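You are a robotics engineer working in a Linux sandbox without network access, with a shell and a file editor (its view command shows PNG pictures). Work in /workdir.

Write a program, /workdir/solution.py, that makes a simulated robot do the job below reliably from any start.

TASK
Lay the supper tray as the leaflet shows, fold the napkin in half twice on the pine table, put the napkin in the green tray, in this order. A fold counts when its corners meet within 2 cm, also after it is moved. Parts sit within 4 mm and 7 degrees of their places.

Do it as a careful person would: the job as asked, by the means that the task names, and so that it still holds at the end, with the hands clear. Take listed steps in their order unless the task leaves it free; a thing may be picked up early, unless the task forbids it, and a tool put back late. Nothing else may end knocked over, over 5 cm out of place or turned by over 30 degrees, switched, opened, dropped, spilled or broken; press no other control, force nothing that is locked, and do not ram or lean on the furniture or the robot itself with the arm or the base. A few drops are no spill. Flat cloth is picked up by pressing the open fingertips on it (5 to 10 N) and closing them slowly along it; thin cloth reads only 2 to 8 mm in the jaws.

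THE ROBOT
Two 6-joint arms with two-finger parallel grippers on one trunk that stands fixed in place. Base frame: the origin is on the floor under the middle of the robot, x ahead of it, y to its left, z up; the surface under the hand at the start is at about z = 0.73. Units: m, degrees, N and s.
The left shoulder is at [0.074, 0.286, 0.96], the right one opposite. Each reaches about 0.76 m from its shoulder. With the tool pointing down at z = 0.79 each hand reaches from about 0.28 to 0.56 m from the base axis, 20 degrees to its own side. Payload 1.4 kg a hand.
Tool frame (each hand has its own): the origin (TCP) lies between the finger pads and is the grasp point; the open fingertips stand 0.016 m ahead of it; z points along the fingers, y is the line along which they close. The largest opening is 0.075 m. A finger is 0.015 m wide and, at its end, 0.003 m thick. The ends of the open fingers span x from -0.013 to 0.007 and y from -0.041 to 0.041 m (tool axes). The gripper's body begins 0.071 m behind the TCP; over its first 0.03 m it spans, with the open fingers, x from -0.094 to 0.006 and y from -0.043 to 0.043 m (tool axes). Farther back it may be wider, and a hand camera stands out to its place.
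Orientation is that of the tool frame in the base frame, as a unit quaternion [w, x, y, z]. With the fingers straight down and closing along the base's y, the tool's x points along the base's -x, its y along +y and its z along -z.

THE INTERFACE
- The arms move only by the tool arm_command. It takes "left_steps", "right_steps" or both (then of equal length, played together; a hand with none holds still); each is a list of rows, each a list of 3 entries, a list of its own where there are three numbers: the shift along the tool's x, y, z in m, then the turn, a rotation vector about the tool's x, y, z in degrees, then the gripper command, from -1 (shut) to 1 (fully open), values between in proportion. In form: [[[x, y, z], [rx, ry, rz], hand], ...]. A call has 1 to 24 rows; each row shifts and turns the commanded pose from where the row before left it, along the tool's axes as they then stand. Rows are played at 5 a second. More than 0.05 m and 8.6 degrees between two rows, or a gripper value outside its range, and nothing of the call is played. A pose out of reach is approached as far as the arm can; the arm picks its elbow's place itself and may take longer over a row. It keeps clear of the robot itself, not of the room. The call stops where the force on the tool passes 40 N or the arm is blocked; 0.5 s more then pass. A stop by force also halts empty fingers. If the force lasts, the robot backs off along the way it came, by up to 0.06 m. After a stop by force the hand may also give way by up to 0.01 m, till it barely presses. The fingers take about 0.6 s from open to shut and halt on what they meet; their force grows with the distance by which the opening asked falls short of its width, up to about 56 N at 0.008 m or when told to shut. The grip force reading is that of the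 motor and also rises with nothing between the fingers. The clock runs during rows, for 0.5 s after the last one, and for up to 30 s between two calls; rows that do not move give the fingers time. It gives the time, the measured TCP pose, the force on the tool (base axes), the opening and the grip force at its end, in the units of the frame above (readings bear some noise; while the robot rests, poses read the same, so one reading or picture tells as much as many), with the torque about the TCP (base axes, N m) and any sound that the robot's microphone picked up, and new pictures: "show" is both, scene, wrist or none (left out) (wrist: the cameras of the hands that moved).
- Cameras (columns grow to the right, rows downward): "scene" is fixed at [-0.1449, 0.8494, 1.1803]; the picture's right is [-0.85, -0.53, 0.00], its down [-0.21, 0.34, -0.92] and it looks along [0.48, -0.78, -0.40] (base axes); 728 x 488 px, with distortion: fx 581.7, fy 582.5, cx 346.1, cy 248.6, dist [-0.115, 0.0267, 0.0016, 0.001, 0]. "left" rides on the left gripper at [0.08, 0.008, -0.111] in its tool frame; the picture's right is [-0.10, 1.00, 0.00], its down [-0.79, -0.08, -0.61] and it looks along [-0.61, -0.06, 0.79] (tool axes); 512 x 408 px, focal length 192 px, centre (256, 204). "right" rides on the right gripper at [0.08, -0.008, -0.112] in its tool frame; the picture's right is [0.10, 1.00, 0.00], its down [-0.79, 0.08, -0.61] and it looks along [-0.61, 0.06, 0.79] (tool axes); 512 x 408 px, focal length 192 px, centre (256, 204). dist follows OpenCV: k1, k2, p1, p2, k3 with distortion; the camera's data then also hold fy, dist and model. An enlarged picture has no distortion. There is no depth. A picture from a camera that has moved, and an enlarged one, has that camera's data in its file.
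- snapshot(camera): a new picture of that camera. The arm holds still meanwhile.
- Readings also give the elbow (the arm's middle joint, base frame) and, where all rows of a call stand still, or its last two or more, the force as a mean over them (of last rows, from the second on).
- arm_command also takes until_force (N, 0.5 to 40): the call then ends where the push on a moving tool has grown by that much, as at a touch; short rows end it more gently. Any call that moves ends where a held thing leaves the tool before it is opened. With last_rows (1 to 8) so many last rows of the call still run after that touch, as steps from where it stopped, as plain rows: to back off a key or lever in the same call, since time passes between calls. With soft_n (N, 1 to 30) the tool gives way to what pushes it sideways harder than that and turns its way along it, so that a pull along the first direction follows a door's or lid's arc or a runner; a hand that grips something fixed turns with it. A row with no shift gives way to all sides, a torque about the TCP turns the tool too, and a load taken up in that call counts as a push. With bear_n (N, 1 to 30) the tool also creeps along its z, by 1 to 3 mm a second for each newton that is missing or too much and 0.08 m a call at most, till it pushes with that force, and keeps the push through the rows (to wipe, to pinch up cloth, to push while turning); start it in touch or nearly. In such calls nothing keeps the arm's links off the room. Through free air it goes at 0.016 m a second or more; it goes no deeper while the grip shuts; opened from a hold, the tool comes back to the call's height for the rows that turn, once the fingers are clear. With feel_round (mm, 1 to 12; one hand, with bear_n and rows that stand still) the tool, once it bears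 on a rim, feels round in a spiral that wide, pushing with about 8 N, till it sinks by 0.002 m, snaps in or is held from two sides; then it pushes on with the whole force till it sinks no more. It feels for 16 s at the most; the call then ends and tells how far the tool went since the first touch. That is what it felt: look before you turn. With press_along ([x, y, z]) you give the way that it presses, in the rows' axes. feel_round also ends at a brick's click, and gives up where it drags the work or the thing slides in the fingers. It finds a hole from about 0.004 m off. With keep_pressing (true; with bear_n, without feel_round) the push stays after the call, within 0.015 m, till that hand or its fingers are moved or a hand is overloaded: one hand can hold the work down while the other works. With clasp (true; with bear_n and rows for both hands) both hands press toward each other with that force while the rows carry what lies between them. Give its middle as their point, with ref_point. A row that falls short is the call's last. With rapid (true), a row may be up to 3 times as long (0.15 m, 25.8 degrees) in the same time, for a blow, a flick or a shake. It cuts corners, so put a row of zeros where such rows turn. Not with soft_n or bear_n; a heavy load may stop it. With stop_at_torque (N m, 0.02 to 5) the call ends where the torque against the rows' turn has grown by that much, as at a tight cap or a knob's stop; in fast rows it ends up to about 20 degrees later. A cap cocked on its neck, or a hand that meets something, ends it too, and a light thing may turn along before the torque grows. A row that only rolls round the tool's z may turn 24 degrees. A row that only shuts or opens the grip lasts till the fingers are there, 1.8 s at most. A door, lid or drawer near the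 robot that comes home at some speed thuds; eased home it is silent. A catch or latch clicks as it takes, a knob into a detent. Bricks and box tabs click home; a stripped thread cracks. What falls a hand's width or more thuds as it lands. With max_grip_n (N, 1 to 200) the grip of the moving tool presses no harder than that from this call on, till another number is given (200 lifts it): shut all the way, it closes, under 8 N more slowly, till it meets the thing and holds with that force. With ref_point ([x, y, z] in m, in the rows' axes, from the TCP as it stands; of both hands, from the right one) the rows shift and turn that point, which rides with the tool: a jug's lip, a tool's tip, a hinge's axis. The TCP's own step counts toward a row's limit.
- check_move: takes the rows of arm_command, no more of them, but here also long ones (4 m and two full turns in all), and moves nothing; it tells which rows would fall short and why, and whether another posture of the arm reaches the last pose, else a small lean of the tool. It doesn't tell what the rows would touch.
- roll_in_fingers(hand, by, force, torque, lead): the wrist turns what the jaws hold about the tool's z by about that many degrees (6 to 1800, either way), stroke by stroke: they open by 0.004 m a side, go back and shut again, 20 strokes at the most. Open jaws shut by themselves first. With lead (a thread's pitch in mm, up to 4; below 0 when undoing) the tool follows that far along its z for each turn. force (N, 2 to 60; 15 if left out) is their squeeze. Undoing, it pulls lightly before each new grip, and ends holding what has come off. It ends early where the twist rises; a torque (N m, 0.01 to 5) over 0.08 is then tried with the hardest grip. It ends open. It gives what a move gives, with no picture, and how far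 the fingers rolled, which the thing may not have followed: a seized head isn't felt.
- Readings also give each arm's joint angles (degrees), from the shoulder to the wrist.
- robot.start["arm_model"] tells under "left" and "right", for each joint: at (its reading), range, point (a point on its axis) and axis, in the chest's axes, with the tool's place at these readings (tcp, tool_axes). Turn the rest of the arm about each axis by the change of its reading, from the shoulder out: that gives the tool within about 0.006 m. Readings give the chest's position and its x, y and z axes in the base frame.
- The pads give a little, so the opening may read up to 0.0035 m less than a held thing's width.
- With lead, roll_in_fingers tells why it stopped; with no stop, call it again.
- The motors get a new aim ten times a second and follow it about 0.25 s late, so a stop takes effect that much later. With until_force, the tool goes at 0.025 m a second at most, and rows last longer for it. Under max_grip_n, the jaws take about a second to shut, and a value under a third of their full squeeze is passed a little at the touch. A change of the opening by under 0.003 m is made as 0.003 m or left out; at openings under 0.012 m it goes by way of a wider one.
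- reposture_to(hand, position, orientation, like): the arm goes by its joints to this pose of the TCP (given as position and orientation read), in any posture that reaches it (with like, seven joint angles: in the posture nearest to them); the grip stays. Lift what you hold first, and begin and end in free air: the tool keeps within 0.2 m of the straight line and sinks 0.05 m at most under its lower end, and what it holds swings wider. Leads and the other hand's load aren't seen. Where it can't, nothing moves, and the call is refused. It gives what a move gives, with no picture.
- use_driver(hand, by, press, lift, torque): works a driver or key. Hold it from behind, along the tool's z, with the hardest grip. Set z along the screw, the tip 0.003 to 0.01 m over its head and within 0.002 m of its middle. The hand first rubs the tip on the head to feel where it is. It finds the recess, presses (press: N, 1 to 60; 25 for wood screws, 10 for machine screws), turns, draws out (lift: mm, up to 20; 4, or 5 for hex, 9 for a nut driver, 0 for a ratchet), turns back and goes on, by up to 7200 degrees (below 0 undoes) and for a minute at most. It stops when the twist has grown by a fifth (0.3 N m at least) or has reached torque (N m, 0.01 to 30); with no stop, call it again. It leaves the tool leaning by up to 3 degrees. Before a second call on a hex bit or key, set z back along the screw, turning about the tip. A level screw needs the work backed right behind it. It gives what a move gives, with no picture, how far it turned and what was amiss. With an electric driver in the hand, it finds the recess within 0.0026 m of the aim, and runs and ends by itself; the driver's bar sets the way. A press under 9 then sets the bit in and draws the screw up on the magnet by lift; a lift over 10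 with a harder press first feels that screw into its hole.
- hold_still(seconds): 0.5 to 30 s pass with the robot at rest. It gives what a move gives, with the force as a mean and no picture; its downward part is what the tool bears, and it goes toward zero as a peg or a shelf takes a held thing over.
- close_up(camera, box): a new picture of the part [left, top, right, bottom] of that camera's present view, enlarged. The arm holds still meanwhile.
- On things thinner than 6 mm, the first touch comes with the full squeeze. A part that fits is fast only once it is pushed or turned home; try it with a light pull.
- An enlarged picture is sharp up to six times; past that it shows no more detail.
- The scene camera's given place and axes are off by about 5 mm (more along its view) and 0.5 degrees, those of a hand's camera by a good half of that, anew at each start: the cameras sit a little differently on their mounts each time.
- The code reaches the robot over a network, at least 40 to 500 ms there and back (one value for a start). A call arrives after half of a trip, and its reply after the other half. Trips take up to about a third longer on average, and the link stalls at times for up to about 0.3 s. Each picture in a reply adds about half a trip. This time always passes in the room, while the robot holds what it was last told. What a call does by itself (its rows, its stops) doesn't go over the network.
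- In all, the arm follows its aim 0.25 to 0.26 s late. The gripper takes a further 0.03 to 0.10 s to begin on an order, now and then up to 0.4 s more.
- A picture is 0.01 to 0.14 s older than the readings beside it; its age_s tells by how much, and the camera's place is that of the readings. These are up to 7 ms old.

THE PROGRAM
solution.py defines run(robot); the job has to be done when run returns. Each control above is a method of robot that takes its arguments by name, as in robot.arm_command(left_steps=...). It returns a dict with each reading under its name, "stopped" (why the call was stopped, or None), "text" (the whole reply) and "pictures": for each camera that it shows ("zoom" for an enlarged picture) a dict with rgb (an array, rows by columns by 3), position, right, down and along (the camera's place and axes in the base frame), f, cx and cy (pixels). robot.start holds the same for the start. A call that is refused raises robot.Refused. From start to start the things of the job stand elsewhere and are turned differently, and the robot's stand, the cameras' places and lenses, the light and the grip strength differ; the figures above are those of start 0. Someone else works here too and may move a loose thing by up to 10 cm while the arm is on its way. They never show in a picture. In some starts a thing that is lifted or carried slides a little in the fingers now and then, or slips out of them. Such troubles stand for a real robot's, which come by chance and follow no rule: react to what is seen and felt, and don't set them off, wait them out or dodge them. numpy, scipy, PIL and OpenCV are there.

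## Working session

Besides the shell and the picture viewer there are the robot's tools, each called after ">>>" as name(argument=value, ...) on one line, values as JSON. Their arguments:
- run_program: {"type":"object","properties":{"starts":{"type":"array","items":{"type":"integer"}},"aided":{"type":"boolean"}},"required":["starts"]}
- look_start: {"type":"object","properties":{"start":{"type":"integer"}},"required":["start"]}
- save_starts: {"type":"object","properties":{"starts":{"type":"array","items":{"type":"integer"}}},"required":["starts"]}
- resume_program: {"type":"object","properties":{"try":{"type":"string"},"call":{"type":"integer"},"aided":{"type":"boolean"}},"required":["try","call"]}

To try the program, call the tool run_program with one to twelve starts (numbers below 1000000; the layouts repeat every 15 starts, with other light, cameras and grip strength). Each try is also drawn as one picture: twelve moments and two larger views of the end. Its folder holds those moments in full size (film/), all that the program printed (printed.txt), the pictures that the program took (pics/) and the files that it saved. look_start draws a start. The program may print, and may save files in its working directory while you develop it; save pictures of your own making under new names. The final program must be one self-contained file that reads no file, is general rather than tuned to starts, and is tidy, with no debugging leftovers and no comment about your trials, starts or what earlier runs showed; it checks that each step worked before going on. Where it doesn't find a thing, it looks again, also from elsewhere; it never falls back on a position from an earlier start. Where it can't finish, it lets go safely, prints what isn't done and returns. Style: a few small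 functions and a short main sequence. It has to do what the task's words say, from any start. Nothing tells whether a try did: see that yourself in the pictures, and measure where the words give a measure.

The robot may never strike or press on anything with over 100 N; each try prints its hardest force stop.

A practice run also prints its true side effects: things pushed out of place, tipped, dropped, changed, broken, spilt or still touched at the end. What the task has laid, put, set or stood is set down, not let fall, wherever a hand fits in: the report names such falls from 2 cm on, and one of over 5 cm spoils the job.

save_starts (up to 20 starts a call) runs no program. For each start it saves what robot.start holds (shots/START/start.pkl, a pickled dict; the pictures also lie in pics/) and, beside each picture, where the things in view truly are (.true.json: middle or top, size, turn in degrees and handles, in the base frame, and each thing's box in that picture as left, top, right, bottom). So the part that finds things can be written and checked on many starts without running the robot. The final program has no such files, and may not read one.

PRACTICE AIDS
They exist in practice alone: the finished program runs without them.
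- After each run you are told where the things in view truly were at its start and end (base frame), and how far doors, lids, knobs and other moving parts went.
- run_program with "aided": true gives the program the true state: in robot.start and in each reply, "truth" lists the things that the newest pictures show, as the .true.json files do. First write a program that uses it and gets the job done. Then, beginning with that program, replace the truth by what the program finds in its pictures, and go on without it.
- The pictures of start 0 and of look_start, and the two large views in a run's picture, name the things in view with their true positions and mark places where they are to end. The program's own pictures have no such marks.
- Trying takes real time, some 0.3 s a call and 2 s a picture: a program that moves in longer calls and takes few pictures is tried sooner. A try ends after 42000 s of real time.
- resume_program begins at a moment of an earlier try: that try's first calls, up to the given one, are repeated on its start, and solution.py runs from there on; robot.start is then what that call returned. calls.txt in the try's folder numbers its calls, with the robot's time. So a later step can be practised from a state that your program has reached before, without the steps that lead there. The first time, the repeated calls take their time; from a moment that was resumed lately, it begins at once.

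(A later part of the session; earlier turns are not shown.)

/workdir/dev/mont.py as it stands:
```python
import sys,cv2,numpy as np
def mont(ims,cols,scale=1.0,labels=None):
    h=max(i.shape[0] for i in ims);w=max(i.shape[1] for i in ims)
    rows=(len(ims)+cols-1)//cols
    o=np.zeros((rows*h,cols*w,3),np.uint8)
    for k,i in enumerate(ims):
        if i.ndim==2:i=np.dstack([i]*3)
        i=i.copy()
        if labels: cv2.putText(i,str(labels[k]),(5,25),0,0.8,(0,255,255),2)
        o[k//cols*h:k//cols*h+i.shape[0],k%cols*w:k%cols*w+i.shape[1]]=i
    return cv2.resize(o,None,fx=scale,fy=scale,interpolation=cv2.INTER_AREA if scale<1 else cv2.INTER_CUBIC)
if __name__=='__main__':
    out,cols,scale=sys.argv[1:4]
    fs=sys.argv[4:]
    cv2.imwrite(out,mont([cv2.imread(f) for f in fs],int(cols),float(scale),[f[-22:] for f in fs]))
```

>>> run_program(starts=[180,181,182,184,185,186,187,188,189,190,191,194], aided=true)

```text
start 180: the program ran to its end; ended at 378 s after 286 calls; force stops 0; side effects: none; picture: runs/036_start180/film.png
truly, at the start (base frame, m): rice bowl middle [0.555, -0.229, 0.757], turned 175.0 degrees; relish dish middle [0.62, -0.396, 0.743], turned 120.0 degrees; tea cup middle [0.498, -0.352, 0.759], turned 41.0 degrees; long chopstick middle [0.271, 0.068, 0.747], turned 75.0 degrees; long chopstick middle [0.308, 0.058, 0.747], turned 75.0 degrees; napkin middle [0.53, 0.02, 0.73], its own corners [[0.693, -0.151, 0.731], [0.698, 0.172, 0.731], [0.376, 0.184, 0.731], [0.37, -0.138, 0.731]], 100% lying open; pine table top [0.598, -0.01, 0.73], turned 90.0 degrees; basket top [0.486, 0.309, 0.735], turned -77.0 degrees; supper tray middle [0.333, -0.285, 0.742], turned -90.0 degrees; chopstick stand middle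 [0.29, 0.063, 0.736], turned -105.0 degrees; green tray middle [0.486, 0.309, 0.745], turned -77.0 degrees
truly, at the end (base frame, m): rice bowl middle [0.356, -0.208, 0.762], turned 175.0 degrees; relish dish middle [0.364, -0.303, 0.748], turned -166.0 degrees; tea cup middle [0.364, -0.378, 0.764], turned 41.0 degrees; long chopstick middle [0.281, -0.287, 0.753], turned 90.0 degrees; long chopstick middle [0.271, -0.286, 0.753], turned 90.0 degrees; napkin middle [0.477, 0.32, 0.739], its own corners [[0.573, 0.263, 0.737], [0.575, 0.267, 0.737], [0.572, 0.276, 0.738], [0.567, 0.268, 0.736]], 27% lying open; pine table top [0.598, -0.01, 0.73], turned 90.0 degrees; basket top [0.486, 0.309, 0.735], turned -77.0 degrees; chopstick stand middle [0.29, 0.063, 0.736], turned -105.0 degrees; supper tray middle [0.333, -0.285, 0.742], turned -90.0 degrees; green tray middle [0.486, 0.309, 0.745], turned -77.0 degrees

start 181: the program ran to its end; ended at 400 s after 286 calls; force stops 0; side effects: none; picture: runs/036_start181/film.png
truly, at the start (base frame, m): rice bowl middle [0.477, -0.196, 0.757], turned 130.0 degrees; relish dish middle [0.606, -0.365, 0.743], turned -120.0 degrees; tea cup middle [0.466, -0.363, 0.759], turned 29.0 degrees; long chopstick middle [0.221, 0.05, 0.747], turned 74.0 degrees; long chopstick middle [0.257, 0.04, 0.747], turned 74.0 degrees; napkin middle [0.42, 0.042, 0.734], its own corners [[0.575, -0.134, 0.731], [0.593, 0.187, 0.731], [0.283, 0.211, 0.759], [0.253, -0.107, 0.731]], 100% lying open; pine table top [0.548, -0.01, 0.73], turned 90.0 degrees; basket top [0.294, 0.297, 0.735], turned -102.0 degrees; chopstick stand middle [0.239, 0.045, 0.736], turned -106.0 degrees; supper tray middle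 [0.283, -0.285, 0.742], turned -90.0 degrees; green tray middle [0.294, 0.297, 0.745], turned -102.0 degrees
truly, at the end (base frame, m): rice bowl middle [0.306, -0.207, 0.762], turned 133.0 degrees; relish dish middle [0.314, -0.302, 0.748], turned -165.0 degrees; tea cup middle [0.312, -0.378, 0.764], turned 29.0 degrees; long chopstick middle [0.222, -0.286, 0.753], turned 90.0 degrees; long chopstick middle [0.233, -0.285, 0.753], turned 90.0 degrees; napkin middle [0.29, 0.299, 0.738], its own corners [[0.361, 0.211, 0.737], [0.363, 0.215, 0.737], [0.361, 0.222, 0.738], [0.353, 0.215, 0.736]], 27% lying open; pine table top [0.548, -0.01, 0.73], turned 90.0 degrees; basket top [0.294, 0.297, 0.735], turned -102.0 degrees; chopstick stand middle [0.239, 0.045, 0.736], turned -106.0 degrees; green tray middle [0.294, 0.297, 0.745], turned -102.0 degrees; supper tray middle [0.283, -0.285, 0.742], turned -90.0 degrees

start 182: the program ran to its end; ended at 372 s after 301 calls; force stops 0; side effects: none; picture: runs/036_start182/film.png
truly, at the start (base frame, m): rice bowl middle [0.527, -0.211, 0.757], turned 98.0 degrees; relish dish middle [0.48, -0.416, 0.743], turned 88.0 degrees; tea cup middle [0.563, -0.382, 0.759], turned 96.0 degrees; long chopstick middle [0.27, -0.046, 0.747], turned 100.0 degrees; long chopstick middle [0.308, -0.04, 0.747], turned 100.0 degrees; napkin middle [0.457, 0.002, 0.736], its own corners [[0.628, -0.159, 0.731], [0.611, 0.164, 0.732], [0.297, 0.149, 0.75], [0.314, -0.163, 0.755]], 98% lying open; pine table top [0.598, -0.06, 0.73], turned 90.0 degrees; basket top [0.368, 0.228, 0.735], turned -87.0 degrees; chopstick stand middle [0.289, -0.043, 0.736], turned -80.0 degrees; supper tray middle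 [0.333, -0.335, 0.742], turned -90.0 degrees; green tray middle [0.368, 0.228, 0.745], turned -87.0 degrees
truly, at the end (base frame, m): rice bowl middle [0.356, -0.258, 0.762], turned 99.0 degrees; relish dish middle [0.363, -0.352, 0.748], turned 88.0 degrees; tea cup middle [0.363, -0.43, 0.764], turned 97.0 degrees; long chopstick middle [0.271, -0.335, 0.753], turned 90.0 degrees; long chopstick middle [0.281, -0.336, 0.753], turned 90.0 degrees; napkin middle [0.362, 0.231, 0.738], its own corners [[0.453, 0.161, 0.737], [0.452, 0.163, 0.738], [0.44, 0.171, 0.739], [0.443, 0.167, 0.736]], 27% lying open; pine table top [0.598, -0.06, 0.73], turned 90.0 degrees; basket top [0.368, 0.228, 0.735], turned -87.0 degrees; green tray middle [0.368, 0.228, 0.745], turned -87.0 degrees; chopstick stand middle [0.289, -0.043, 0.736], turned -80.0 degrees; supper tray middle [0.333, -0.335, 0.742], turned -90.0 degrees

start 184: the program ran to its end; ended at 451 s after 344 calls; force stops 0; side effects: none; picture: runs/036_start184/film.png
truly, at the start (base frame, m): rice bowl middle [0.593, -0.245, 0.757], turned -170.0 degrees; relish dish middle [0.555, -0.375, 0.743], turned 107.0 degrees; tea cup middle [0.656, -0.368, 0.759], turned 129.0 degrees; long chopstick middle [0.318, -0.061, 0.747], turned 112.0 degrees; long chopstick middle [0.354, -0.047, 0.747], turned 112.0 degrees; napkin middle [0.572, -0.002, 0.731], its own corners [[0.726, -0.18, 0.731], [0.748, 0.142, 0.731], [0.426, 0.169, 0.735], [0.405, -0.153, 0.731]], 100% lying open; pine table top [0.648, -0.06, 0.73], turned 90.0 degrees; basket top [0.424, 0.273, 0.735], turned -80.0 degrees; supper tray middle [0.383, -0.335, 0.742], turned -90.0 degrees; chopstick stand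 middle [0.336, -0.054, 0.736], turned -68.0 degrees; green tray middle [0.424, 0.273, 0.745], turned -80.0 degrees
truly, at the end (base frame, m): rice bowl middle [0.405, -0.257, 0.762], turned -168.0 degrees; relish dish middle [0.413, -0.353, 0.748], turned 107.0 degrees; tea cup middle [0.412, -0.429, 0.764], turned 115.0 degrees; long chopstick middle [0.321, -0.335, 0.753], turned 90.0 degrees; long chopstick middle [0.332, -0.334, 0.753], turned 90.0 degrees; napkin middle [0.423, 0.273, 0.739], its own corners [[0.522, 0.217, 0.737], [0.521, 0.218, 0.738], [0.515, 0.23, 0.739], [0.509, 0.22, 0.736]], 26% lying open; pine table top [0.648, -0.06, 0.73], turned 90.0 degrees; basket top [0.417, 0.27, 0.735], turned -82.0 degrees; chopstick stand middle [0.336, -0.054, 0.736], turned -68.0 degrees; green tray middle [0.417, 0.27, 0.745], turned -82.0 degrees; supper tray middle [0.383, -0.335, 0.742], turned -90.0 degrees

start 185: the program ran to its end; ended at 385 s after 275 calls; force stops 0; side effects: none; picture: runs/036_start185/film.png
truly, at the start (base frame, m): rice bowl middle [0.551, -0.182, 0.757], turned -3.0 degrees; relish dish middle [0.693, -0.255, 0.743], turned -23.0 degrees; tea cup middle [0.689, -0.398, 0.759], turned 164.0 degrees; long chopstick middle [0.317, 0.026, 0.747], turned 75.0 degrees; long chopstick middle [0.354, 0.016, 0.747], turned 75.0 degrees; napkin middle [0.565, 0.021, 0.73], its own corners [[0.734, -0.143, 0.731], [0.727, 0.179, 0.731], [0.404, 0.177, 0.731], [0.412, -0.144, 0.731]], 100% lying open; pine table top [0.648, -0.01, 0.73], turned 90.0 degrees; basket top [0.406, 0.296, 0.735], turned -75.0 degrees; supper tray middle [0.383, -0.285, 0.742], turned -90.0 degrees; chopstick stand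 middle [0.335, 0.021, 0.736], turned -105.0 degrees; green tray middle [0.406, 0.296, 0.745], turned -75.0 degrees
truly, at the end (base frame, m): rice bowl middle [0.407, -0.207, 0.762], turned 1.0 degrees; relish dish middle [0.414, -0.302, 0.748], turned -8.0 degrees; tea cup middle [0.411, -0.378, 0.764], turned 134.0 degrees; long chopstick middle [0.332, -0.284, 0.753], turned 90.0 degrees; long chopstick middle [0.322, -0.284, 0.753], turned 90.0 degrees; napkin middle [0.396, 0.301, 0.739], its own corners [[0.497, 0.248, 0.737], [0.495, 0.251, 0.738], [0.491, 0.259, 0.739], [0.488, 0.25, 0.736]], 27% lying open; pine table top [0.648, -0.01, 0.73], turned 90.0 degrees; basket top [0.406, 0.296, 0.735], turned -75.0 degrees; chopstick stand middle [0.335, 0.021, 0.736], turned -105.0 degrees; green tray middle [0.406, 0.296, 0.745], turned -75.0 degrees; supper tray middle [0.383, -0.285, 0.742], turned -90.0 degrees

start 186: the program ran to its end; ended at 347 s after 297 calls; force stops 0; side effects: none; picture: runs/036_start186/film.png
truly, at the start (base frame, m): rice bowl middle [0.517, -0.218, 0.757], turned -164.0 degrees; relish dish middle [0.717, -0.376, 0.743], turned 162.0 degrees; tea cup middle [0.495, -0.363, 0.759], turned 15.0 degrees; long chopstick middle [0.286, -0.032, 0.747], turned 96.0 degrees; long chopstick middle [0.324, -0.028, 0.747], turned 96.0 degrees; napkin middle [0.481, -0.026, 0.74], its own corners [[0.608, -0.142, 0.731], [0.602, 0.091, 0.731], [0.378, 0.108, 0.731], [0.386, -0.133, 0.731]], 55% lying open; pine table top [0.598, -0.06, 0.73], turned 90.0 degrees; basket top [0.439, 0.25, 0.735], turned -102.0 degrees; chopstick stand middle [0.305, -0.03, 0.736], turned -84.0 degrees; supper tray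 middle [0.333, -0.335, 0.742], turned -90.0 degrees; green tray middle [0.439, 0.25, 0.745], turned -102.0 degrees
truly, at the end (base frame, m): rice bowl middle [0.356, -0.257, 0.762], turned -161.0 degrees; relish dish middle [0.363, -0.351, 0.748], turned -153.0 degrees; tea cup middle [0.362, -0.427, 0.764], turned 29.0 degrees; long chopstick middle [0.273, -0.335, 0.753], turned 90.0 degrees; long chopstick middle [0.281, -0.335, 0.753], turned 90.0 degrees; napkin middle [0.438, 0.257, 0.739], its own corners [[0.501, 0.164, 0.737], [0.503, 0.167, 0.737], [0.519, 0.198, 0.738], [0.495, 0.167, 0.736]], 28% lying open; pine table top [0.598, -0.06, 0.73], turned 90.0 degrees; basket top [0.439, 0.25, 0.735], turned -102.0 degrees; chopstick stand middle [0.305, -0.03, 0.736], turned -84.0 degrees; supper tray middle [0.333, -0.335, 0.742], turned -90.0 degrees; green tray middle [0.439, 0.25, 0.745], turned -102.0 degrees

start 187: the program ran to its end; ended at 476 s after 316 calls; force stops 0; side effects: none; picture: runs/036_start187/film.png
truly, at the start (base frame, m): rice bowl middle [0.62, -0.2, 0.757], turned -170.0 degrees; relish dish middle [0.544, -0.357, 0.743], turned 109.0 degrees; tea cup middle [0.695, -0.385, 0.759], turned 22.0 degrees; long chopstick middle [0.29, 0.008, 0.747], turned 87.0 degrees; long chopstick middle [0.328, 0.005, 0.747], turned 87.0 degrees; napkin middle [0.507, 0.036, 0.731], its own corners [[0.673, -0.132, 0.731], [0.672, 0.191, 0.731], [0.351, 0.195, 0.735], [0.35, -0.124, 0.731]], 100% lying open; pine table top [0.648, -0.01, 0.73], turned 90.0 degrees; basket top [0.482, 0.301, 0.735], turned -89.0 degrees; chopstick stand middle [0.309, 0.006, 0.736], turned -93.0 degrees; supper tray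 middle [0.383, -0.285, 0.742], turned -90.0 degrees; green tray middle [0.482, 0.301, 0.745], turned -89.0 degrees
truly, at the end (base frame, m): rice bowl middle [0.404, -0.207, 0.762], turned -166.0 degrees; relish dish middle [0.412, -0.301, 0.748], turned 110.0 degrees; tea cup middle [0.413, -0.379, 0.764], turned 7.0 degrees; long chopstick middle [0.321, -0.283, 0.753], turned 90.0 degrees; long chopstick middle [0.332, -0.283, 0.753], turned 90.0 degrees; napkin middle [0.468, 0.316, 0.738], its own corners [[0.546, 0.237, 0.737], [0.55, 0.24, 0.737], [0.547, 0.247, 0.744], [0.537, 0.24, 0.736]], 27% lying open; pine table top [0.648, -0.01, 0.73], turned 90.0 degrees; basket top [0.482, 0.301, 0.735], turned -89.0 degrees; supper tray middle [0.383, -0.285, 0.742], turned -90.0 degrees; chopstick stand middle [0.309, 0.007, 0.736], turned -93.0 degrees; green tray middle [0.482, 0.301, 0.745], turned -89.0 degrees

start 188: the program ran to its end; ended at 467 s after 260 calls; force stops 0; side effects: none; picture: runs/036_start188/film.png
truly, at the start (base frame, m): rice bowl middle [0.533, -0.195, 0.757], turned -135.0 degrees; relish dish middle [0.445, -0.322, 0.743], turned 145.0 degrees; tea cup middle [0.55, -0.338, 0.759], turned -26.0 degrees; long chopstick middle [0.235, 0.055, 0.747], turned 88.0 degrees; long chopstick middle [0.273, 0.053, 0.747], turned 88.0 degrees; napkin middle [0.487, 0.024, 0.731], its own corners [[0.653, -0.145, 0.731], [0.654, 0.178, 0.731], [0.331, 0.186, 0.731], [0.33, -0.137, 0.731]], 100% lying open; pine table top [0.548, -0.01, 0.73], turned 90.0 degrees; basket top [0.354, 0.319, 0.735], turned -100.0 degrees; supper tray middle [0.283, -0.285, 0.742], turned -90.0 degrees; chopstick stand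 middle [0.254, 0.054, 0.736], turned -92.0 degrees; green tray middle [0.354, 0.319, 0.745], turned -100.0 degrees
truly, at the end (base frame, m): rice bowl middle [0.304, -0.207, 0.762], turned -133.0 degrees; relish dish middle [0.313, -0.304, 0.748], turned 144.0 degrees; tea cup middle [0.311, -0.381, 0.764], turned -25.0 degrees; long chopstick middle [0.223, -0.285, 0.753], turned 90.0 degrees; long chopstick middle [0.232, -0.287, 0.753], turned 90.0 degrees; napkin middle [0.46, 0.019, 0.731], its own corners [[0.627, -0.143, 0.731], [0.62, 0.175, 0.731], [0.302, 0.175, 0.731], [0.308, -0.144, 0.731]], 100% lying open; pine table top [0.548, -0.01, 0.73], turned 90.0 degrees; basket top [0.354, 0.319, 0.735], turned -100.0 degrees; chopstick stand middle [0.254, 0.054, 0.736], turned -92.0 degrees; green tray middle [0.354, 0.319, 0.745], turned -100.0 degrees; supper tray middle [0.283, -0.285, 0.742], turned -90.0 degrees

start 189: the program ran to its end; ended at 426 s after 298 calls; force stops 0; side effects: none; picture: runs/036_start189/film.png
truly, at the start (base frame, m): rice bowl middle [0.616, -0.17, 0.757], turned 131.0 degrees; relish dish middle [0.693, -0.307, 0.743], turned 80.0 degrees; tea cup middle [0.561, -0.358, 0.759], turned -165.0 degrees; long chopstick middle [0.319, 0.01, 0.747], turned 93.0 degrees; long chopstick middle [0.357, 0.012, 0.747], turned 93.0 degrees; napkin middle [0.54, 0.046, 0.732], its own corners [[0.688, -0.137, 0.731], [0.719, 0.184, 0.731], [0.404, 0.191, 0.768], [0.368, -0.093, 0.734]], 100% lying open; pine table top [0.648, -0.01, 0.73], turned 90.0 degrees; basket top [0.452, 0.296, 0.735], turned -90.0 degrees; chopstick stand middle [0.338, 0.011, 0.736], turned -87.0 degrees; supper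 tray middle [0.383, -0.285, 0.742], turned -90.0 degrees; green tray middle [0.452, 0.296, 0.745], turned -90.0 degrees
truly, at the end (base frame, m): rice bowl middle [0.405, -0.206, 0.762], turned 136.0 degrees; relish dish middle [0.414, -0.304, 0.748], turned 171.0 degrees; tea cup middle [0.414, -0.377, 0.764], turned -165.0 degrees; long chopstick middle [0.322, -0.285, 0.753], turned 90.0 degrees; long chopstick middle [0.332, -0.286, 0.753], turned 90.0 degrees; napkin middle [0.449, 0.304, 0.738], its own corners [[0.533, 0.23, 0.736], [0.535, 0.232, 0.737], [0.534, 0.244, 0.739], [0.527, 0.236, 0.736]], 27% lying open; pine table top [0.648, -0.01, 0.73], turned 90.0 degrees; basket top [0.452, 0.296, 0.735], turned -90.0 degrees; chopstick stand middle [0.338, 0.011, 0.736], turned -87.0 degrees; supper tray middle [0.383, -0.285, 0.742], turned -90.0 degrees; green tray middle [0.452, 0.296, 0.745], turned -90.0 degrees

start 190: the program ran to its end; ended at 397 s after 322 calls; force stops 0; side effects: none; picture: runs/036_start190/film.png
truly, at the start (base frame, m): rice bowl middle [0.601, -0.277, 0.757], turned 127.0 degrees; relish dish middle [0.547, -0.458, 0.743], turned 118.0 degrees; tea cup middle [0.65, -0.457, 0.759], turned 7.0 degrees; long chopstick middle [0.338, -0.084, 0.747], turned 94.0 degrees; long chopstick middle [0.376, -0.081, 0.747], turned 94.0 degrees; napkin middle [0.521, -0.045, 0.735], its own corners [[0.669, -0.227, 0.731], [0.698, 0.095, 0.731], [0.385, 0.123, 0.751], [0.356, -0.188, 0.741]], 100% lying open; pine table top [0.648, -0.11, 0.73], turned 90.0 degrees; basket top [0.413, 0.197, 0.735], turned -92.0 degrees; chopstick stand middle [0.357, -0.082, 0.736], turned -86.0 degrees;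 supper tray middle [0.383, -0.385, 0.742], turned -90.0 degrees; green tray middle [0.413, 0.197, 0.745], turned -92.0 degrees
truly, at the end (base frame, m): rice bowl middle [0.406, -0.308, 0.762], turned 131.0 degrees; relish dish middle [0.413, -0.402, 0.748], turned 104.0 degrees; tea cup middle [0.414, -0.478, 0.764], turned -8.0 degrees; long chopstick middle [0.323, -0.387, 0.753], turned 90.0 degrees; long chopstick middle [0.333, -0.386, 0.753], turned 90.0 degrees; napkin middle [0.401, 0.193, 0.739], its own corners [[0.483, 0.105, 0.736], [0.486, 0.116, 0.738], [0.457, 0.119, 0.747], [0.48, 0.129, 0.736]], 28% lying open; pine table top [0.648, -0.11, 0.73], turned 90.0 degrees; basket top [0.413, 0.197, 0.735], turned -92.0 degrees; chopstick stand middle [0.357, -0.082, 0.736], turned -86.0 degrees; green tray middle [0.413, 0.197, 0.745], turned -92.0 degrees; supper tray middle [0.383, -0.385, 0.742], turned -90.0 degrees

start 191: the program ran to its end; ended at 332 s after 298 calls; force stops 0; side effects: none; picture: runs/036_start191/film.png
truly, at the start (base frame, m): rice bowl middle [0.57, -0.18, 0.757], turned -69.0 degrees; relish dish middle [0.514, -0.416, 0.743], turned 4.0 degrees; tea cup middle [0.516, -0.33, 0.759], turned -162.0 degrees; long chopstick middle [0.223, 0.01, 0.747], turned 101.0 degrees; long chopstick middle [0.26, 0.017, 0.747], turned 101.0 degrees; napkin middle [0.452, 0.048, 0.73], its own corners [[0.608, -0.129, 0.731], [0.627, 0.193, 0.731], [0.305, 0.218, 0.731], [0.286, -0.104, 0.731]], 100% lying open; pine table top [0.548, -0.01, 0.73], turned 90.0 degrees; basket top [0.296, 0.334, 0.735], turned -92.0 degrees; supper tray middle [0.283, -0.285, 0.742], turned -90.0 degrees; chopstick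 stand middle [0.242, 0.013, 0.736], turned -79.0 degrees; green tray middle [0.296, 0.334, 0.745], turned -92.0 degrees
truly, at the end (base frame, m): rice bowl middle [0.305, -0.206, 0.762], turned -67.0 degrees; relish dish middle [0.312, -0.302, 0.748], turned -56.0 degrees; tea cup middle [0.314, -0.379, 0.764], turned -162.0 degrees; long chopstick middle [0.22, -0.285, 0.753], turned 90.0 degrees; long chopstick middle [0.231, -0.286, 0.753], turned 90.0 degrees; napkin middle [0.29, 0.344, 0.738], its own corners [[0.368, 0.262, 0.737], [0.374, 0.268, 0.737], [0.369, 0.276, 0.738], [0.36, 0.268, 0.736]], 27% lying open; pine table top [0.548, -0.01, 0.73], turned 90.0 degrees; basket top [0.296, 0.334, 0.735], turned -92.0 degrees; chopstick stand middle [0.242, 0.013, 0.736], turned -79.0 degrees; green tray middle [0.296, 0.334, 0.745], turned -92.0 degrees; supper tray middle [0.283, -0.285, 0.742], turned -90.0 degrees

start 194: the program ran to its end; ended at 286 s after 232 calls; force stops 0; side effects: none; picture: runs/036_start194/film.png
truly, at the start (base frame, m): rice bowl middle [0.632, -0.486, 0.757], turned 58.0 degrees; relish dish middle [0.623, -0.267, 0.743], turned 57.0 degrees; tea cup middle [0.487, -0.494, 0.759], turned -146.0 degrees; long chopstick middle [0.266, -0.039, 0.747], turned 115.0 degrees; long chopstick middle [0.301, -0.023, 0.747], turned 115.0 degrees; napkin middle [0.518, -0.054, 0.731], its own corners [[0.684, -0.222, 0.731], [0.684, 0.1, 0.731], [0.365, 0.099, 0.753], [0.362, -0.216, 0.731]], 100% lying open; pine table top [0.598, -0.11, 0.73], turned 90.0 degrees; basket top [0.373, 0.207, 0.735], turned -82.0 degrees; chopstick stand middle [0.284, -0.031, 0.736], turned -65.0 degrees;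 supper tray middle [0.333, -0.385, 0.742], turned -90.0 degrees; green tray middle [0.373, 0.207, 0.745], turned -82.0 degrees
truly, at the end (base frame, m): rice bowl middle [0.356, -0.307, 0.762], turned 56.0 degrees; relish dish middle [0.362, -0.404, 0.748], turned -17.0 degrees; tea cup middle [0.363, -0.479, 0.764], turned -179.0 degrees; long chopstick middle [0.274, -0.387, 0.753], turned 89.0 degrees; long chopstick middle [0.281, -0.387, 0.753], turned 90.0 degrees; napkin middle [0.53, -0.072, 0.73], its own corners [[0.692, -0.243, 0.731], [0.698, 0.079, 0.731], [0.379, 0.094, 0.731], [0.37, -0.229, 0.731]], 100% lying open; pine table top [0.598, -0.11, 0.73], turned 90.0 degrees; basket top [0.373, 0.207, 0.735], turned -82.0 degrees; supper tray middle [0.333, -0.385, 0.742], turned -90.0 degrees; green tray middle [0.373, 0.207, 0.745], turned -82.0 degrees; chopstick stand middle [0.284, -0.031, 0.736], turned -65.0 degrees
```

```bash
cd /workdir; python3 dev/nap.py 036 | grep -v "gathered\|inside" | cut -c1-130; ls -la runs/036_start18[04]/
```

```text
== 180 layout 0
      HELD [2.1, 2.1] [5.6, 4.9]
  #217 pinched  sides 289.0 283.0 top 0.748
  #222 FOLD1    c2-c1 [-4  8 -1] c3-c0 [-2  7 -1] top 0.745
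      NOTE ends [-260.   -0.]
      HELD [2.5] [8.7]
  #234 scooped  c2-c1 [-1  3 -1] c3-c0 [-3  5 -1] top 0.755
      NOTE ends [ 10. 182.]
  #237 down     c0 [ 609 -300  732] c1[-26  84  31] c2[-29  84  17] c3[-3  9 -1] max 93 top 0.771
  #241 FOLD2    c0 [ 609 -300  731] c1[ 4 -6  1] c2[1 6 5] c3[-3  9  0] max 16 top 0.752
      NOTE ends [-164.   -2.]
  #258 creased  c0 [ 610 -296  731] c1[4 2 1] c2[ 2 12  4] c3[-3  9  0] max 12 top 0.755
      NOTE ends [-166.   14.]
      HELD 2.3
  #267 held     c0 [ 610 -295  731] c1[3 2 1] c2[ 1 12  3] c3[-3  9  0] max 12 top 0.756
  #279 carried  c0 [573 263 737] c1[2 5 0] c2[-1 13  1] c3[-6  5 -1] max 13 top 0.776
  #286 TRAY     c0 [573 263 737] c1[2 4 0] c2[-1 13  1] c3[-6  5 -1] max 13 top 0.758
== 181 layout 1
      HELD [1.6, 1.6] [7.3, 6.9]
  #217 pinched  sides 286.0 283.0 top 0.747
  #222 FOLD1    c2-c1 [-5  5  0] c3-c0 [-5  8 -1] top 0.744
      NOTE ends [-264.    0.]
      HELD [2.4] [7.8]
  #234 scooped  c2-c1 [-6  2  0] c3-c0 [-8  3 -1] top 0.753
      NOTE ends [ 10. 180.]
  #237 down     c0 [ 555 -288  732] c1[-16  84  28] c2[-28  86  14] c3[-8  6 -1] max 91 top 0.767
  #241 FOLD2    c0 [ 556 -289  731] c1[ 5 -6  1] c2[4 4 3] c3[-8  6  0] max 17 top 0.754
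      NOTE ends [-161.    3.]
  #258 creased  c0 [ 555 -285  731] c1[ 8 -4  2] c2[6 3 3] c3[-8  6  0] max 18 top 0.749
      NOTE ends [-156.   15.]
      HELD 2.0
  #267 held     c0 [ 556 -288  731] c1[ 8 -1  2] c2[5 6 3] c3[-8  5  0] max 17 top 0.752
  #279 carried  c0 [361 211 737] c1[2 4 0] c2[ 0 11  1] c3[-8  4 -1] max 11 top 0.772
  #286 TRAY     c0 [361 211 737] c1[2 4 0] c2[ 0 11  1] c3[-8  4 -1] max 11 top 0.755
== 182 layout 2
      HELD [1.7, 2.0] [8.2, 5.2]
  #219 pinched  sides 287.0 280.0 top 0.754
  #224 FOLD1    c2-c1 [-10   7   0] c3-c0 [-6 11  0] top 0.747
      NOTE ends [-261.    2.]
      HELD [2.0] [9.9]
  #236 scooped  c2-c1 [-12   3   0] c3-c0 [-6  8  0] top 0.76
      NOTE ends [-267.   -3.]
      HELD [2.0] [11.1]
  #249 scooped  c2-c1 [-5  5 -1] c3-c0 [-8  6  0] top 0.768
      NOTE ends [ 15. 186.]
  #252 down     c0 [ 612 -287  731] c1[-48  83  20] c2[-40  77   7] c3[-8 11  0] max 97 top 0.781
  #256 FOLD2    c0 [ 612 -287  731] c1[  1 -10   0] c2[-13   3   3] c3[-8 11  0] max 22 top 0.765
      NOTE ends [-162.    2.]
  #273 creased  c0 [ 611 -283  731] c1[ 3 -8  0] c2[-10   3   2] c3[-8 11  0] max 21 top 0.759
      NOTE ends [-146.   16.]
      HELD 2.0
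  #282 held     c0 [ 611 -290  731] c1[ 2 -1  1] c2[-11   9   3] c3[-8 11  0] max 16 top 0.758
  #294 carried  c0 [453 161 737] c1[-1  2  1] c2[-13  11   2] c3[-10   6  -1] max 17 top 0.766
  #301 TRAY     c0 [453 161 737] c1[-1  2  1] c2[-13  10   2] c3[-10   6  -1] max 16 top 0.761
== 184 layout 4
      HELD [1.9, 1.9] [7.5, 6.1]
  #262 pinched  sides 285.0 279.0 top 0.75
  #267 FOLD1    c2-c1 [-8  6  0] c3-c0 [-7 14  0] top 0.745
      NOTE ends [-252.    7.]
      HELD [8.0] [9.1]
  #279 scooped  c2-c1 [ 0  1 -1] c3-c0 [-10   5   0] top 0.756
      NOTE ends [-256.    2.]
      HELD [2.3] [5.9]
  #292 scooped  c2-c1 [ 1  1 -1] c3-c0 [-10   5   0] top 0.759
      NOTE ends [ 19. 185.]
  #295 down     c0 [ 669 -280  731] c1[-57  78  25] c2[-53  79  17] c3[-12   8   0] max 99 top 0.781
  #299 FOLD2    c0 [ 669 -280  731] c1[ -1 -12   0] c2[-7  1  3] c3[-12   8   0] max 22 top 0.753
      NOTE ends [-155.    4.]
  #316 creased  c0 [ 668 -273  731] c1[ 1 -9  0] c2[-5  3  3] c3[-11   8   0] max 20 top 0.75
      NOTE ends [-148.   20.]
      HELD 1.9
  #325 held     c0 [ 669 -279  731] c1[ 0 -6  1] c2[-6  6  3] c3[-12   8   0] max 18 top 0.753
  #337 carried  c0 [522 217 737] c1[-1  2  1] c2[-7 14  2] c3[-13   3  -1] max 15 top 0.771
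  #344 TRAY     c0 [522 217 737] c1[-1  1  1] c2[-7 13  2] c3[-13   3  -1] max 14 top 0.757
== 185 layout 5
      HELD [1.9, 1.6] [7.4, 9.6]
  #207 pinched  sides 288.0 281.0 top 0.749
  #212 FOLD1    c2-c1 [-4  4 -1] c3-c0 [-6  8  0] top 0.744
      NOTE ends [-255.    1.]
      HELD [2.6] [5.5]
  #223 scooped  c2-c1 [-3  1  0] c3-c0 [-7  3 -1] top 0.751
      NOTE ends [ 10. 184.]
  #226 down     c0 [ 679 -293  732] c1[-32  80  29] c2[-40  78   8] c3[-8  5 -1] max 90 top 0.769
  #230 FOLD2    c0 [ 679 -293  732] c1[ 1 -6  0] c2[-3  2  2] c3[-8  5 -1] max 14 top 0.758
      NOTE ends [-159.    3.]
  #247 creased  c0 [ 679 -292  732] c1[0 0 1] c2[-3  9  2] c3[-8  5 -1] max 9 top 0.755
      NOTE ends [-155.   19.]
      HELD 2.2
  #256 held     c0 [ 679 -290  732] c1[-1  1  1] c2[-4 10  2] c3[-8  5 -1] max 10 top 0.753
  #268 carried  c0 [496 248 737] c1[-1  4  1] c2[-5 11  2] c3[-8  2 -1] max 12 top 0.773
  #275 TRAY     c0 [497 248 737] c1[-2  3  1] c2[-6 11  2] c3[-9  2 -1] max 12 top 0.756
== 186 layout 6
      Trying the tea cup again: the tea cup is no longer there
      HELD [2.0, 1.8] [6.5, 10.3]
  #228 pinched  sides 284.0 278.0 top 0.753
  #233 FOLD1    c2-c1 [ 0  4 -1] c3-c0 [-3  6 -1] top 0.745
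      NOTE ends [-255.    1.]
      HELD [2.6] [10.3]
  #245 scooped  c2-c1 [ 0  2 -1] c3-c0 [-4  2 -1] top 0.753
      NOTE ends [ 11. 185.]
  #248 down     c0 [ 604 -303  732] c1[-24  84  18] c2[-23  85  12] c3[-5  5 -1] max 89 top 0.766
  #252 FOLD2    c0 [ 604 -303  732] c1[ 1 -1  1] c2[-1  9  2] c3[-5  5 -1] max 10 top 0.757
      NOTE ends [-162.    1.]
  #269 creased  c0 [ 604 -303  732] c1[1 0 1] c2[-1 11  2] c3[-5  5 -1] max 11 top 0.755
      NOTE ends [-162.   13.]
      HELD 2.0
  #278 held     c0 [ 604 -303  732] c1[1 0 1] c2[ 9 32  1] c3[-5  4 -1] max 33 top 0.758
  #290 carried  c0 [501 164 737] c1[2 4 0] c2[17 35  1] c3[-6  3 -1] max 39 top 0.782
  #297 TRAY     c0 [501 164 737] c1[2 3 0] c2[18 34  1] c3[-6  3 -1] max 39 top 0.767
== 187 layout 7
      HELD [1.7, 1.7] [7.2, 5.1]
  #247 pinched  sides 287.0 281.0 top 0.747
  #252 FOLD1    c2-c1 [-2  0  0] c3-c0 [-9  6  0] top 0.744
      NOTE ends [-259.   -0.]
      HELD [2.7] [6.8]
  #264 scooped  c2-c1 [-4 -1  0] c3-c0 [-10   2  -1] top 0.752
      NOTE ends [  8. 180.]
  #267 down     c0 [ 680 -291  732] c1[-29  82  24] c2[-33  80  15] c3[-10   3  -1] max 90 top 0.78
  #271 FOLD2    c0 [ 680 -291  731] c1[ 7 -3  1] c2[ 2  8 10] c3[-10   3   0] max 18 top 0.752
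      NOTE ends [-158.    0.]
  #288 creased  c0 [ 680 -291  732] c1[4 3 0] c2[-1 12  9] c3[-10   3  -1] max 16 top 0.75
      NOTE ends [-160.   12.]
      HELD 2.4
  #297 held     c0 [ 679 -292  732] c1[4 3 0] c2[ 0 12  9] c3[-10   4  -1] max 16 top 0.757
  #309 carried  c0 [546 237 737] c1[3 3 0] c2[ 0 10  7] c3[-9  3 -1] max 13 top 0.775
  #316 TRAY     c0 [546 237 737] c1[4 3 0] c2[ 1 10  7] c3[-9  3 -1] max 14 top 0.753
== 188 layout 8
      HELD [1.9, 1.9] [8.8, 7.0]
  #215 pinched  sides 280.0 281.0 top 0.748
      Trying again: the ridge is not in the napkin's middle
      Trying again: the napkin does not lie flat under the hands
      HELD [0.0, 1.9] [8.6, 7.1]
  #244 pinched  sides 289.0 281.0 top 0.748
      Trying again: the napkin is not in the fingers
      Not done: the first fold, the second fold, putting the napkin in the green tray (the napkin does not lie flat under the 
== 189 layout 9
      HELD [1.9, 1.9] [8.6, 3.6]
  #216 pinched  sides 287.0 281.0 top 0.749
  #221 FOLD1    c2-c1 [-4  3  0] c3-c0 [-8 10  0] top 0.743
      NOTE ends [-256.    0.]
      HELD [0.0] [6.8]
  #233 scooped  c2-c1 [-5  3  0] c3-c0 [-7  5 -1] top 0.744
      NOTE ends [-257.   11.]
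      HELD [2.4] [10.2]
  #246 scooped  c2-c1 [-6  1  0] c3-c0 [-8  3 -1] top 0.753
      NOTE ends [ 19. 188.]
  #249 down     c0 [ 677 -288  732] c1[-26  79  25] c2[-33  78  11] c3[-9  6 -1] max 86 top 0.768
  #253 FOLD2    c0 [ 677 -288  731] c1[ 7 -3  2] c2[2 6 3] c3[-8  6  0] max 17 top 0.757
      NOTE ends [-160.    2.]
  #270 creased  c0 [ 677 -289  732] c1[3 2 0] c2[-1 12  2] c3[-9  6 -1] max 12 top 0.754
      NOTE ends [-155.   16.]
      HELD 2.4
  #279 held     c0 [ 678 -288  732] c1[2 2 0] c2[-1 13  2] c3[-8  5 -1] max 13 top 0.758
  #291 carried  c0 [533 230 736] c1[2 3 1] c2[ 1 14  3] c3[-7  6  0] max 14 top 0.774
  #298 TRAY     c0 [533 230 736] c1[2 2 1] c2[ 1 14  3] c3[-6  6  0] max 14 top 0.757
== 190 layout 10
      Trying again: a pose is out of reach
      Trying again: the napkin does not lie flat under the hands
      HELD [1.6, 1.6] [5.7, 7.6]
  #254 pinched  sides 283.0 276.0 top 0.753
  #259 FOLD1    c2-c1 [-42  18   1] c3-c0 [-5 29  0] top 0.746
      NOTE ends [-267.   12.]
      HELD [2.1] [8.0]
  #270 scooped  c2-c1 [-49   0 -13] c3-c0 [-7 28  0] top 0.752
      NOTE ends [  8. 189.]
  #273 down     c0 [ 662 -288  731] c1[-4 18 27] c2[-52  56  23] c3[-7 28  0] max 79 top 0.772
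  #277 FOLD2    c0 [ 662 -287  731] c1[ 2 11  1] c2[-39   7  26] c3[-7 28  0] max 48 top 0.762
      NOTE ends [-159.   -1.]
  #294 creased  c0 [ 660 -284  731] c1[ 2 12  1] c2[-38   7  23] c3[-7 28  0] max 45 top 0.762
      NOTE ends [-174.   16.]
      HELD 1.6
  #303 held     c0 [ 661 -290  731] c1[ 1 12  1] c2[-38  12  24] c3[-7 28  0] max 46 top 0.761
  #315 carried  c0 [483 105 736] c1[ 3 11  2] c2[-26  15  12] c3[-3 24  0] max 32 top 0.764
  #322 TRAY     c0 [483 105 736] c1[ 3 11  2] c2[-26  14  11] c3[-3 24  0] max 31 top 0.76
== 191 layout 11
      HELD [1.8, 1.8] [8.0, 5.6]
  #229 pinched  sides 288.0 283.0 top 0.752
  #234 FOLD1    c2-c1 [-5  5  1] c3-c0 [-7  8  0] top 0.744
      NOTE ends [-264.   -0.]
      HELD [2.4] [6.9]
  #246 scooped  c2-c1 [-7  2  0] c3-c0 [-9  4 -1] top 0.753
      NOTE ends [  9. 180.]
  #249 down     c0 [ 553 -299  732] c1[-18  88  26] c2[-26  86  15] c3[-9  7 -1] max 93 top 0.773
  #253 FOLD2    c0 [ 553 -299  731] c1[ 8 -2  1] c2[2 9 6] c3[-9  7  0] max 19 top 0.758
      NOTE ends [-162.    1.]
  #270 creased  c0 [ 553 -293  731] c1[8 5 0] c2[ 3 15  6] c3[-8  7  0] max 16 top 0.754
      NOTE ends [-156.   18.]
      HELD 2.4
  #279 held     c0 [ 553 -292  731] c1[8 4 1] c2[ 2 15  5] c3[-8  6  0] max 16 top 0.757
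  #291 carried  c0 [368 263 737] c1[6 6 0] c2[ 1 14  1] c3[-8  5 -1] max 14 top 0.772
  #298 TRAY     c0 [368 262 737] c1[6 6 0] c2[ 1 14  1] c3[-8  6 -1] max 14 top 0.755
== 194 layout 14
      Not done: laying the tray, the first fold, the second fold, putting the napkin in the green tray (the first chopstick wa
runs/036_start180/:
total 33828
drwxr-xr-x   4 agent agent     4096 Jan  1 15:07 .
drwxr-xr-x 200 agent agent     4096 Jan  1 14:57 ..
-rw-r--r--   1 agent agent     6387 Jan  1  1970 calls.txt
drwxr-xr-x   2 agent agent     4096 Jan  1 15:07 film
-rw-r--r--   1 agent agent  1323172 Jan  1  1970 film.png
-rw-r--r--   1 agent agent 33135830 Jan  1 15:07 log.pkl
-rw-r--r--   1 agent agent    41663 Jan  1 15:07 out.txt
drwxr-xr-x   2 agent agent    12288 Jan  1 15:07 pics
-rw-r--r--   1 agent agent        0 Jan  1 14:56 printed.txt
-rw-r--r--   1 agent agent    91290 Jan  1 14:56 solution.py

runs/036_start184/:
total 41392
drwxr-xr-x   4 agent agent     4096 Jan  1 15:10 .
drwxr-xr-x 200 agent agent     4096 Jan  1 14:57 ..
-rw-r--r--   1 agent agent     7744 Jan  1  1970 calls.txt
drwxr-xr-x   2 agent agent     4096 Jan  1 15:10 film
-rw-r--r--   1 agent agent  1402828 Jan  1  1970 film.png
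-rw-r--r--   1 agent agent 40793135 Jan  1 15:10 log.pkl
-rw-r--r--   1 agent agent    52477 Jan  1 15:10 out.txt
drwxr-xr-x   2 agent agent    12288 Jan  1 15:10 pics
-rw-r--r--   1 agent agent        0 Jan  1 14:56 printed.txt
-rw-r--r--   1 agent agent    91290 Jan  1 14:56 solution.py
```

```bash
cd /workdir; grep -n "spot\|off \|plan\|Trying\|FINAL\|NOTE" runs/036_start194/out.txt | cut -c1-150 | tail -60; cat dev/show2.py
```

```text
50:   spot rice bowl 0.55 0.32 [ 0.632 -0.484]
53:   spot relish dish 0.65 0.59 [ 0.62  -0.268]
56:   spot tea cup 0.77 0.14 [ 0.488 -0.498]
59:   off rice bowl [ 272.6 -178.3   -4.9] 0.7
61:   plan rice bowl 1.74 tilt 0 spins -105 -105
113:   off rice bowl [ 0.4  1.3 -0.6] 0.9
114:   off relish dish [258.5 134.2  -4.9] 0.2
116:   plan relish dish 2.32 tilt 20 spins 0 -75
167:   off relish dish [-0.8  1.  -0.1] 0.5
168:   off tea cup [123.2 -15.8  -5. ] 0.1
170:   plan tea cup 1.85 tilt 10 spins 0 -30
222:   off tea cup [ 0.2 -0.3 -0.5] 0.6
232:   NOTE spread [  8. -21.   0.] gain 26 slack 0 [1, 3] 
249:   NOTE spread [ 1. -5.  2.] gain 9 slack 1 [0, 2] 
255:   spot first chopstick [ 0.616  0.266 -0.042 24.   ]
259:   off first chopstick [ -5.6 346.9  -6.2] 0.1
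261:   plan first chopstick 1.96 tilt -10 spins 0 0
318:   off first chopstick [-0.1 -1.   0.1] 0.1
324:   spot second chopstick [ 0.552  0.3   -0.022 24.   ]
329:   off second chopstick [ 17.5 363.2  -6.3] 0.3
331:   plan second chopstick 2.09 tilt -10 spins 0 0
388:   off second chopstick [-0.9 -0.8  0.1] 0.1
412:   off rice bowl [ 1.  -1.1  0.7] 0.6
415:   off relish dish [-0.5 -1.7  1.3] 0.3
418:   off tea cup [-0.2 -0.4  0.4] 0.8
422:   off first chopstick [ 3.5 -1.2 -1.4] 1.0
426:   off second chopstick [-0.5 -1.1 -1.2] 1.0
431:   spot first chopstick [ 0.287  0.272 -0.414  0.   ]
436:   spot first chopstick [  0.408   0.816  -0.24  -20.   ]
451:   spot first chopstick [ 0.352  0.808 -0.396 10.   ]
456:   spot first chopstick [ 0.158  0.654 -0.174  8.   ]
460:   spot first chopstick [  0.299   0.816  -0.222 -14.   ]
466:   spot first chopstick [ 0.432  0.238 -0.3   24.   ]
479:   spot first chopstick [  0.504   0.23   -0.352 -16.   ]
import sys,pickle,cv2
from mont import mont
# show2.py cols scale run:i,j,a-b[cam] ...
ims=[];lab=[]
for a in sys.argv[3:]:
    run,idx=a.split(':'); log=pickle.load(open('/workdir/runs/'+run.replace('_','_start')+'/log.pkl','rb'))
    for t in idx.split(','):
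        cam=t[-1] if t[-1].isalpha() else ''; t=t.rstrip('lrs'); lo,hi=(t.split('-')*2)[:2]
        for i in range(int(lo),min(int(hi)+1,len(log))):
            for c,p in (log[i][2].get('pictures') or {}).items():
                c=log[i][1].get('camera',c)
                if cam and c[0]!=cam: continue
                im=p['rgb']; im=(cv2.imdecode(im,1) if im.ndim==1 else im)[...,::-1]
                f=min(512/im.shape[1],408/im.shape[0])
                if f<1: im=cv2.resize(im,None,fx=f,fy=f,interpolation=cv2.INTER_AREA)
                ims.append(im);lab.append(f'{run.split("_")[1]}:{i}{c[0]}')
cv2.imwrite('/workdir/dev/m1.jpg',mont(ims,int(sys.argv[1]),float(sys.argv[2]),lab))
```

```bash
cd /workdir; sed -n 392,435p runs/036_start194/out.txt | cut -c1-170; cd dev; python3 show2.py 3 1.2 036_194:206-218
```

```text
#194 snapshot {'camera': 'right'}
   fit r tray 42 39 39 0.09 arm [-0.3  0.1  0.3] [-0.  0. -0.] at [ 0.3328 -0.3879  0.73  ] [-0.   0.   0.1]
#195 t=237.1   r3 [ 0.282 -0.386  0.772] F[-0.4, 0.4, -0.2] o=34.3 g=0
   steer [ 0.4 -1.1 -0.8]
#196 t=238.0   r1 [ 0.28  -0.385  0.765] F[1.6, -0.1, -1.2] o=34.3 g=0
   steer [-1.1 -0.1 -1.2]
#197 t=238.9   r1 [ 0.282 -0.385  0.762] F[-0.7, 0.6, 0.6] o=34.3 g=0
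   steer [ 1.2 -0.   0.9]
#198 t=240.7   r5 [ 0.281 -0.386  0.761] F[0.2, 0.7, -1.1] o=17.3 g=0
#199 close_up {'camera': 'right', 'box': [126, 70, 386, 278]}
#200 t=242.1   r2 [ 0.282 -0.385  0.761] F[-0.3, -0.2, 0.6] o=30.3 g=0
#201 t=244.4   r8 [ 0.281 -0.387  0.811] F[-0.2, 0.8, -0.9] o=30.3 g=0
   steer [ 0.3 -1.7 -0.5]
   way 0 0.5 0.0 0.012
#203 t=247.7   r11 [ 0.346 -0.389  0.906] F[-2.3, 0.3, -0.5] o=74.8 g=0
#204 snapshot {'camera': 'right'}
   fit r tray 77 76 76 0.11 arm [ 0.3  0.8 -0.8] [ 0.  -0.1  0.1] at [ 0.3328 -0.3879  0.73  ] [-0.   0.   0.1]
   fit r green tray 46 46 46 0.0 arm [-0.  -0.3  0. ] [ 0.1 -0.   0.1] at [0.3679 0.2052 0.73  ] [-0.   0.   8.2]
#205 close_up {'camera': 'right', 'box': [255, 124, 351, 211]}
   fit r rice bowl 41 41 41 0.01 arm [-0.  0. -0.] [ 0. -0.  0.] at [ 0.3561 -0.3109  0.7357] [0.4 0.4 0.1]
   off rice bowl [ 1.  -1.1  0.7] 0.6
#206 close_up {'camera': 'right', 'box': [206, 98, 273, 165]}
   fit r relish dish 48 48 48 0.01 arm [ 0.  0. -0.] [0. 0. 0.] at [ 0.3624 -0.4074  0.7363] [0.3 0.1 0.1]
   off relish dish [-0.5 -1.7  1.3] 0.3
#207 close_up {'camera': 'right', 'box': [133, 60, 221, 146]}
   fit r tea cup 77 77 77 0.26 arm [-0. -0. -0.] [ 0. -0.  0.] at [ 0.3628 -0.4821  0.7355] [0.5 0.6 0.1]
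   off tea cup [-0.2 -0.4  0.4] 0.8
#208 close_up {'camera': 'right', 'box': [187, 0, 369, 137]}
   fit r first chopstick 88 88 88 0.2 arm [0.2 0.1 0.3] [-0.   0.1 -0. ] at [ 0.2748 -0.3892  0.7517] [-1.   0.  -0.4]
   fit r first chopstick 24 24 24 0.0 arm [0. 0. 0.] [-0.  0. -0.] at [ 0.2748 -0.3892  0.7517] [-1.   0.  -0.4]
   off first chopstick [ 3.5 -1.2 -1.4] 1.0
#209 close_up {'camera': 'right', 'box': [183, 0, 361, 144]}
   fit r second chopstick 88 88 88 0.24 arm [0.1 0.1 0.2] [-0.  0. -0.] at [ 0.2823 -0.3891  0.7518] [-1.  0. -0.]
   fit r second chopstick 24 24 24 0.04 arm [0. 0. 0.] [-0.  0. -0.] at [ 0.2823 -0.3891  0.7518] [-1.  0. -0.]
   off second chopstick [-0.5 -1.1 -1.2] 1.0
   way 0 0.5 0.0 0.012
#211 t=252.4   r9 [ 0.282 -0.406  0.93 ] F[-2.1, 0.2, -0.8] o=74.8 g=0
#212 snapshot {'camera': 'right'}
   fit r tray 80 78 78 0.19 arm [-1.9  0.1 -0.3] [-0.   0.1  0.1] at [ 0.3328 -0.3878  0.73  ] [-0.   0.   0.1]
   spot first chopstick [ 0.287  0.272 -0.414  0.   ]
   way 0 0.5 0.0 0.012
#214 t=258.9   r13 [ 0.28  -0.059  0.931] F[1.5, 1.7, 0.2] o=74.8 g=0
#215 snapshot {'camera': 'right'}
   fit r tray 15 14 14 0.1 arm [ 0.9 -0.4  0.6] [-0.1 -0.1  0.1] at [ 0.3328 -0.3878  0.73  ] [-0.   0.   0.2]
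```

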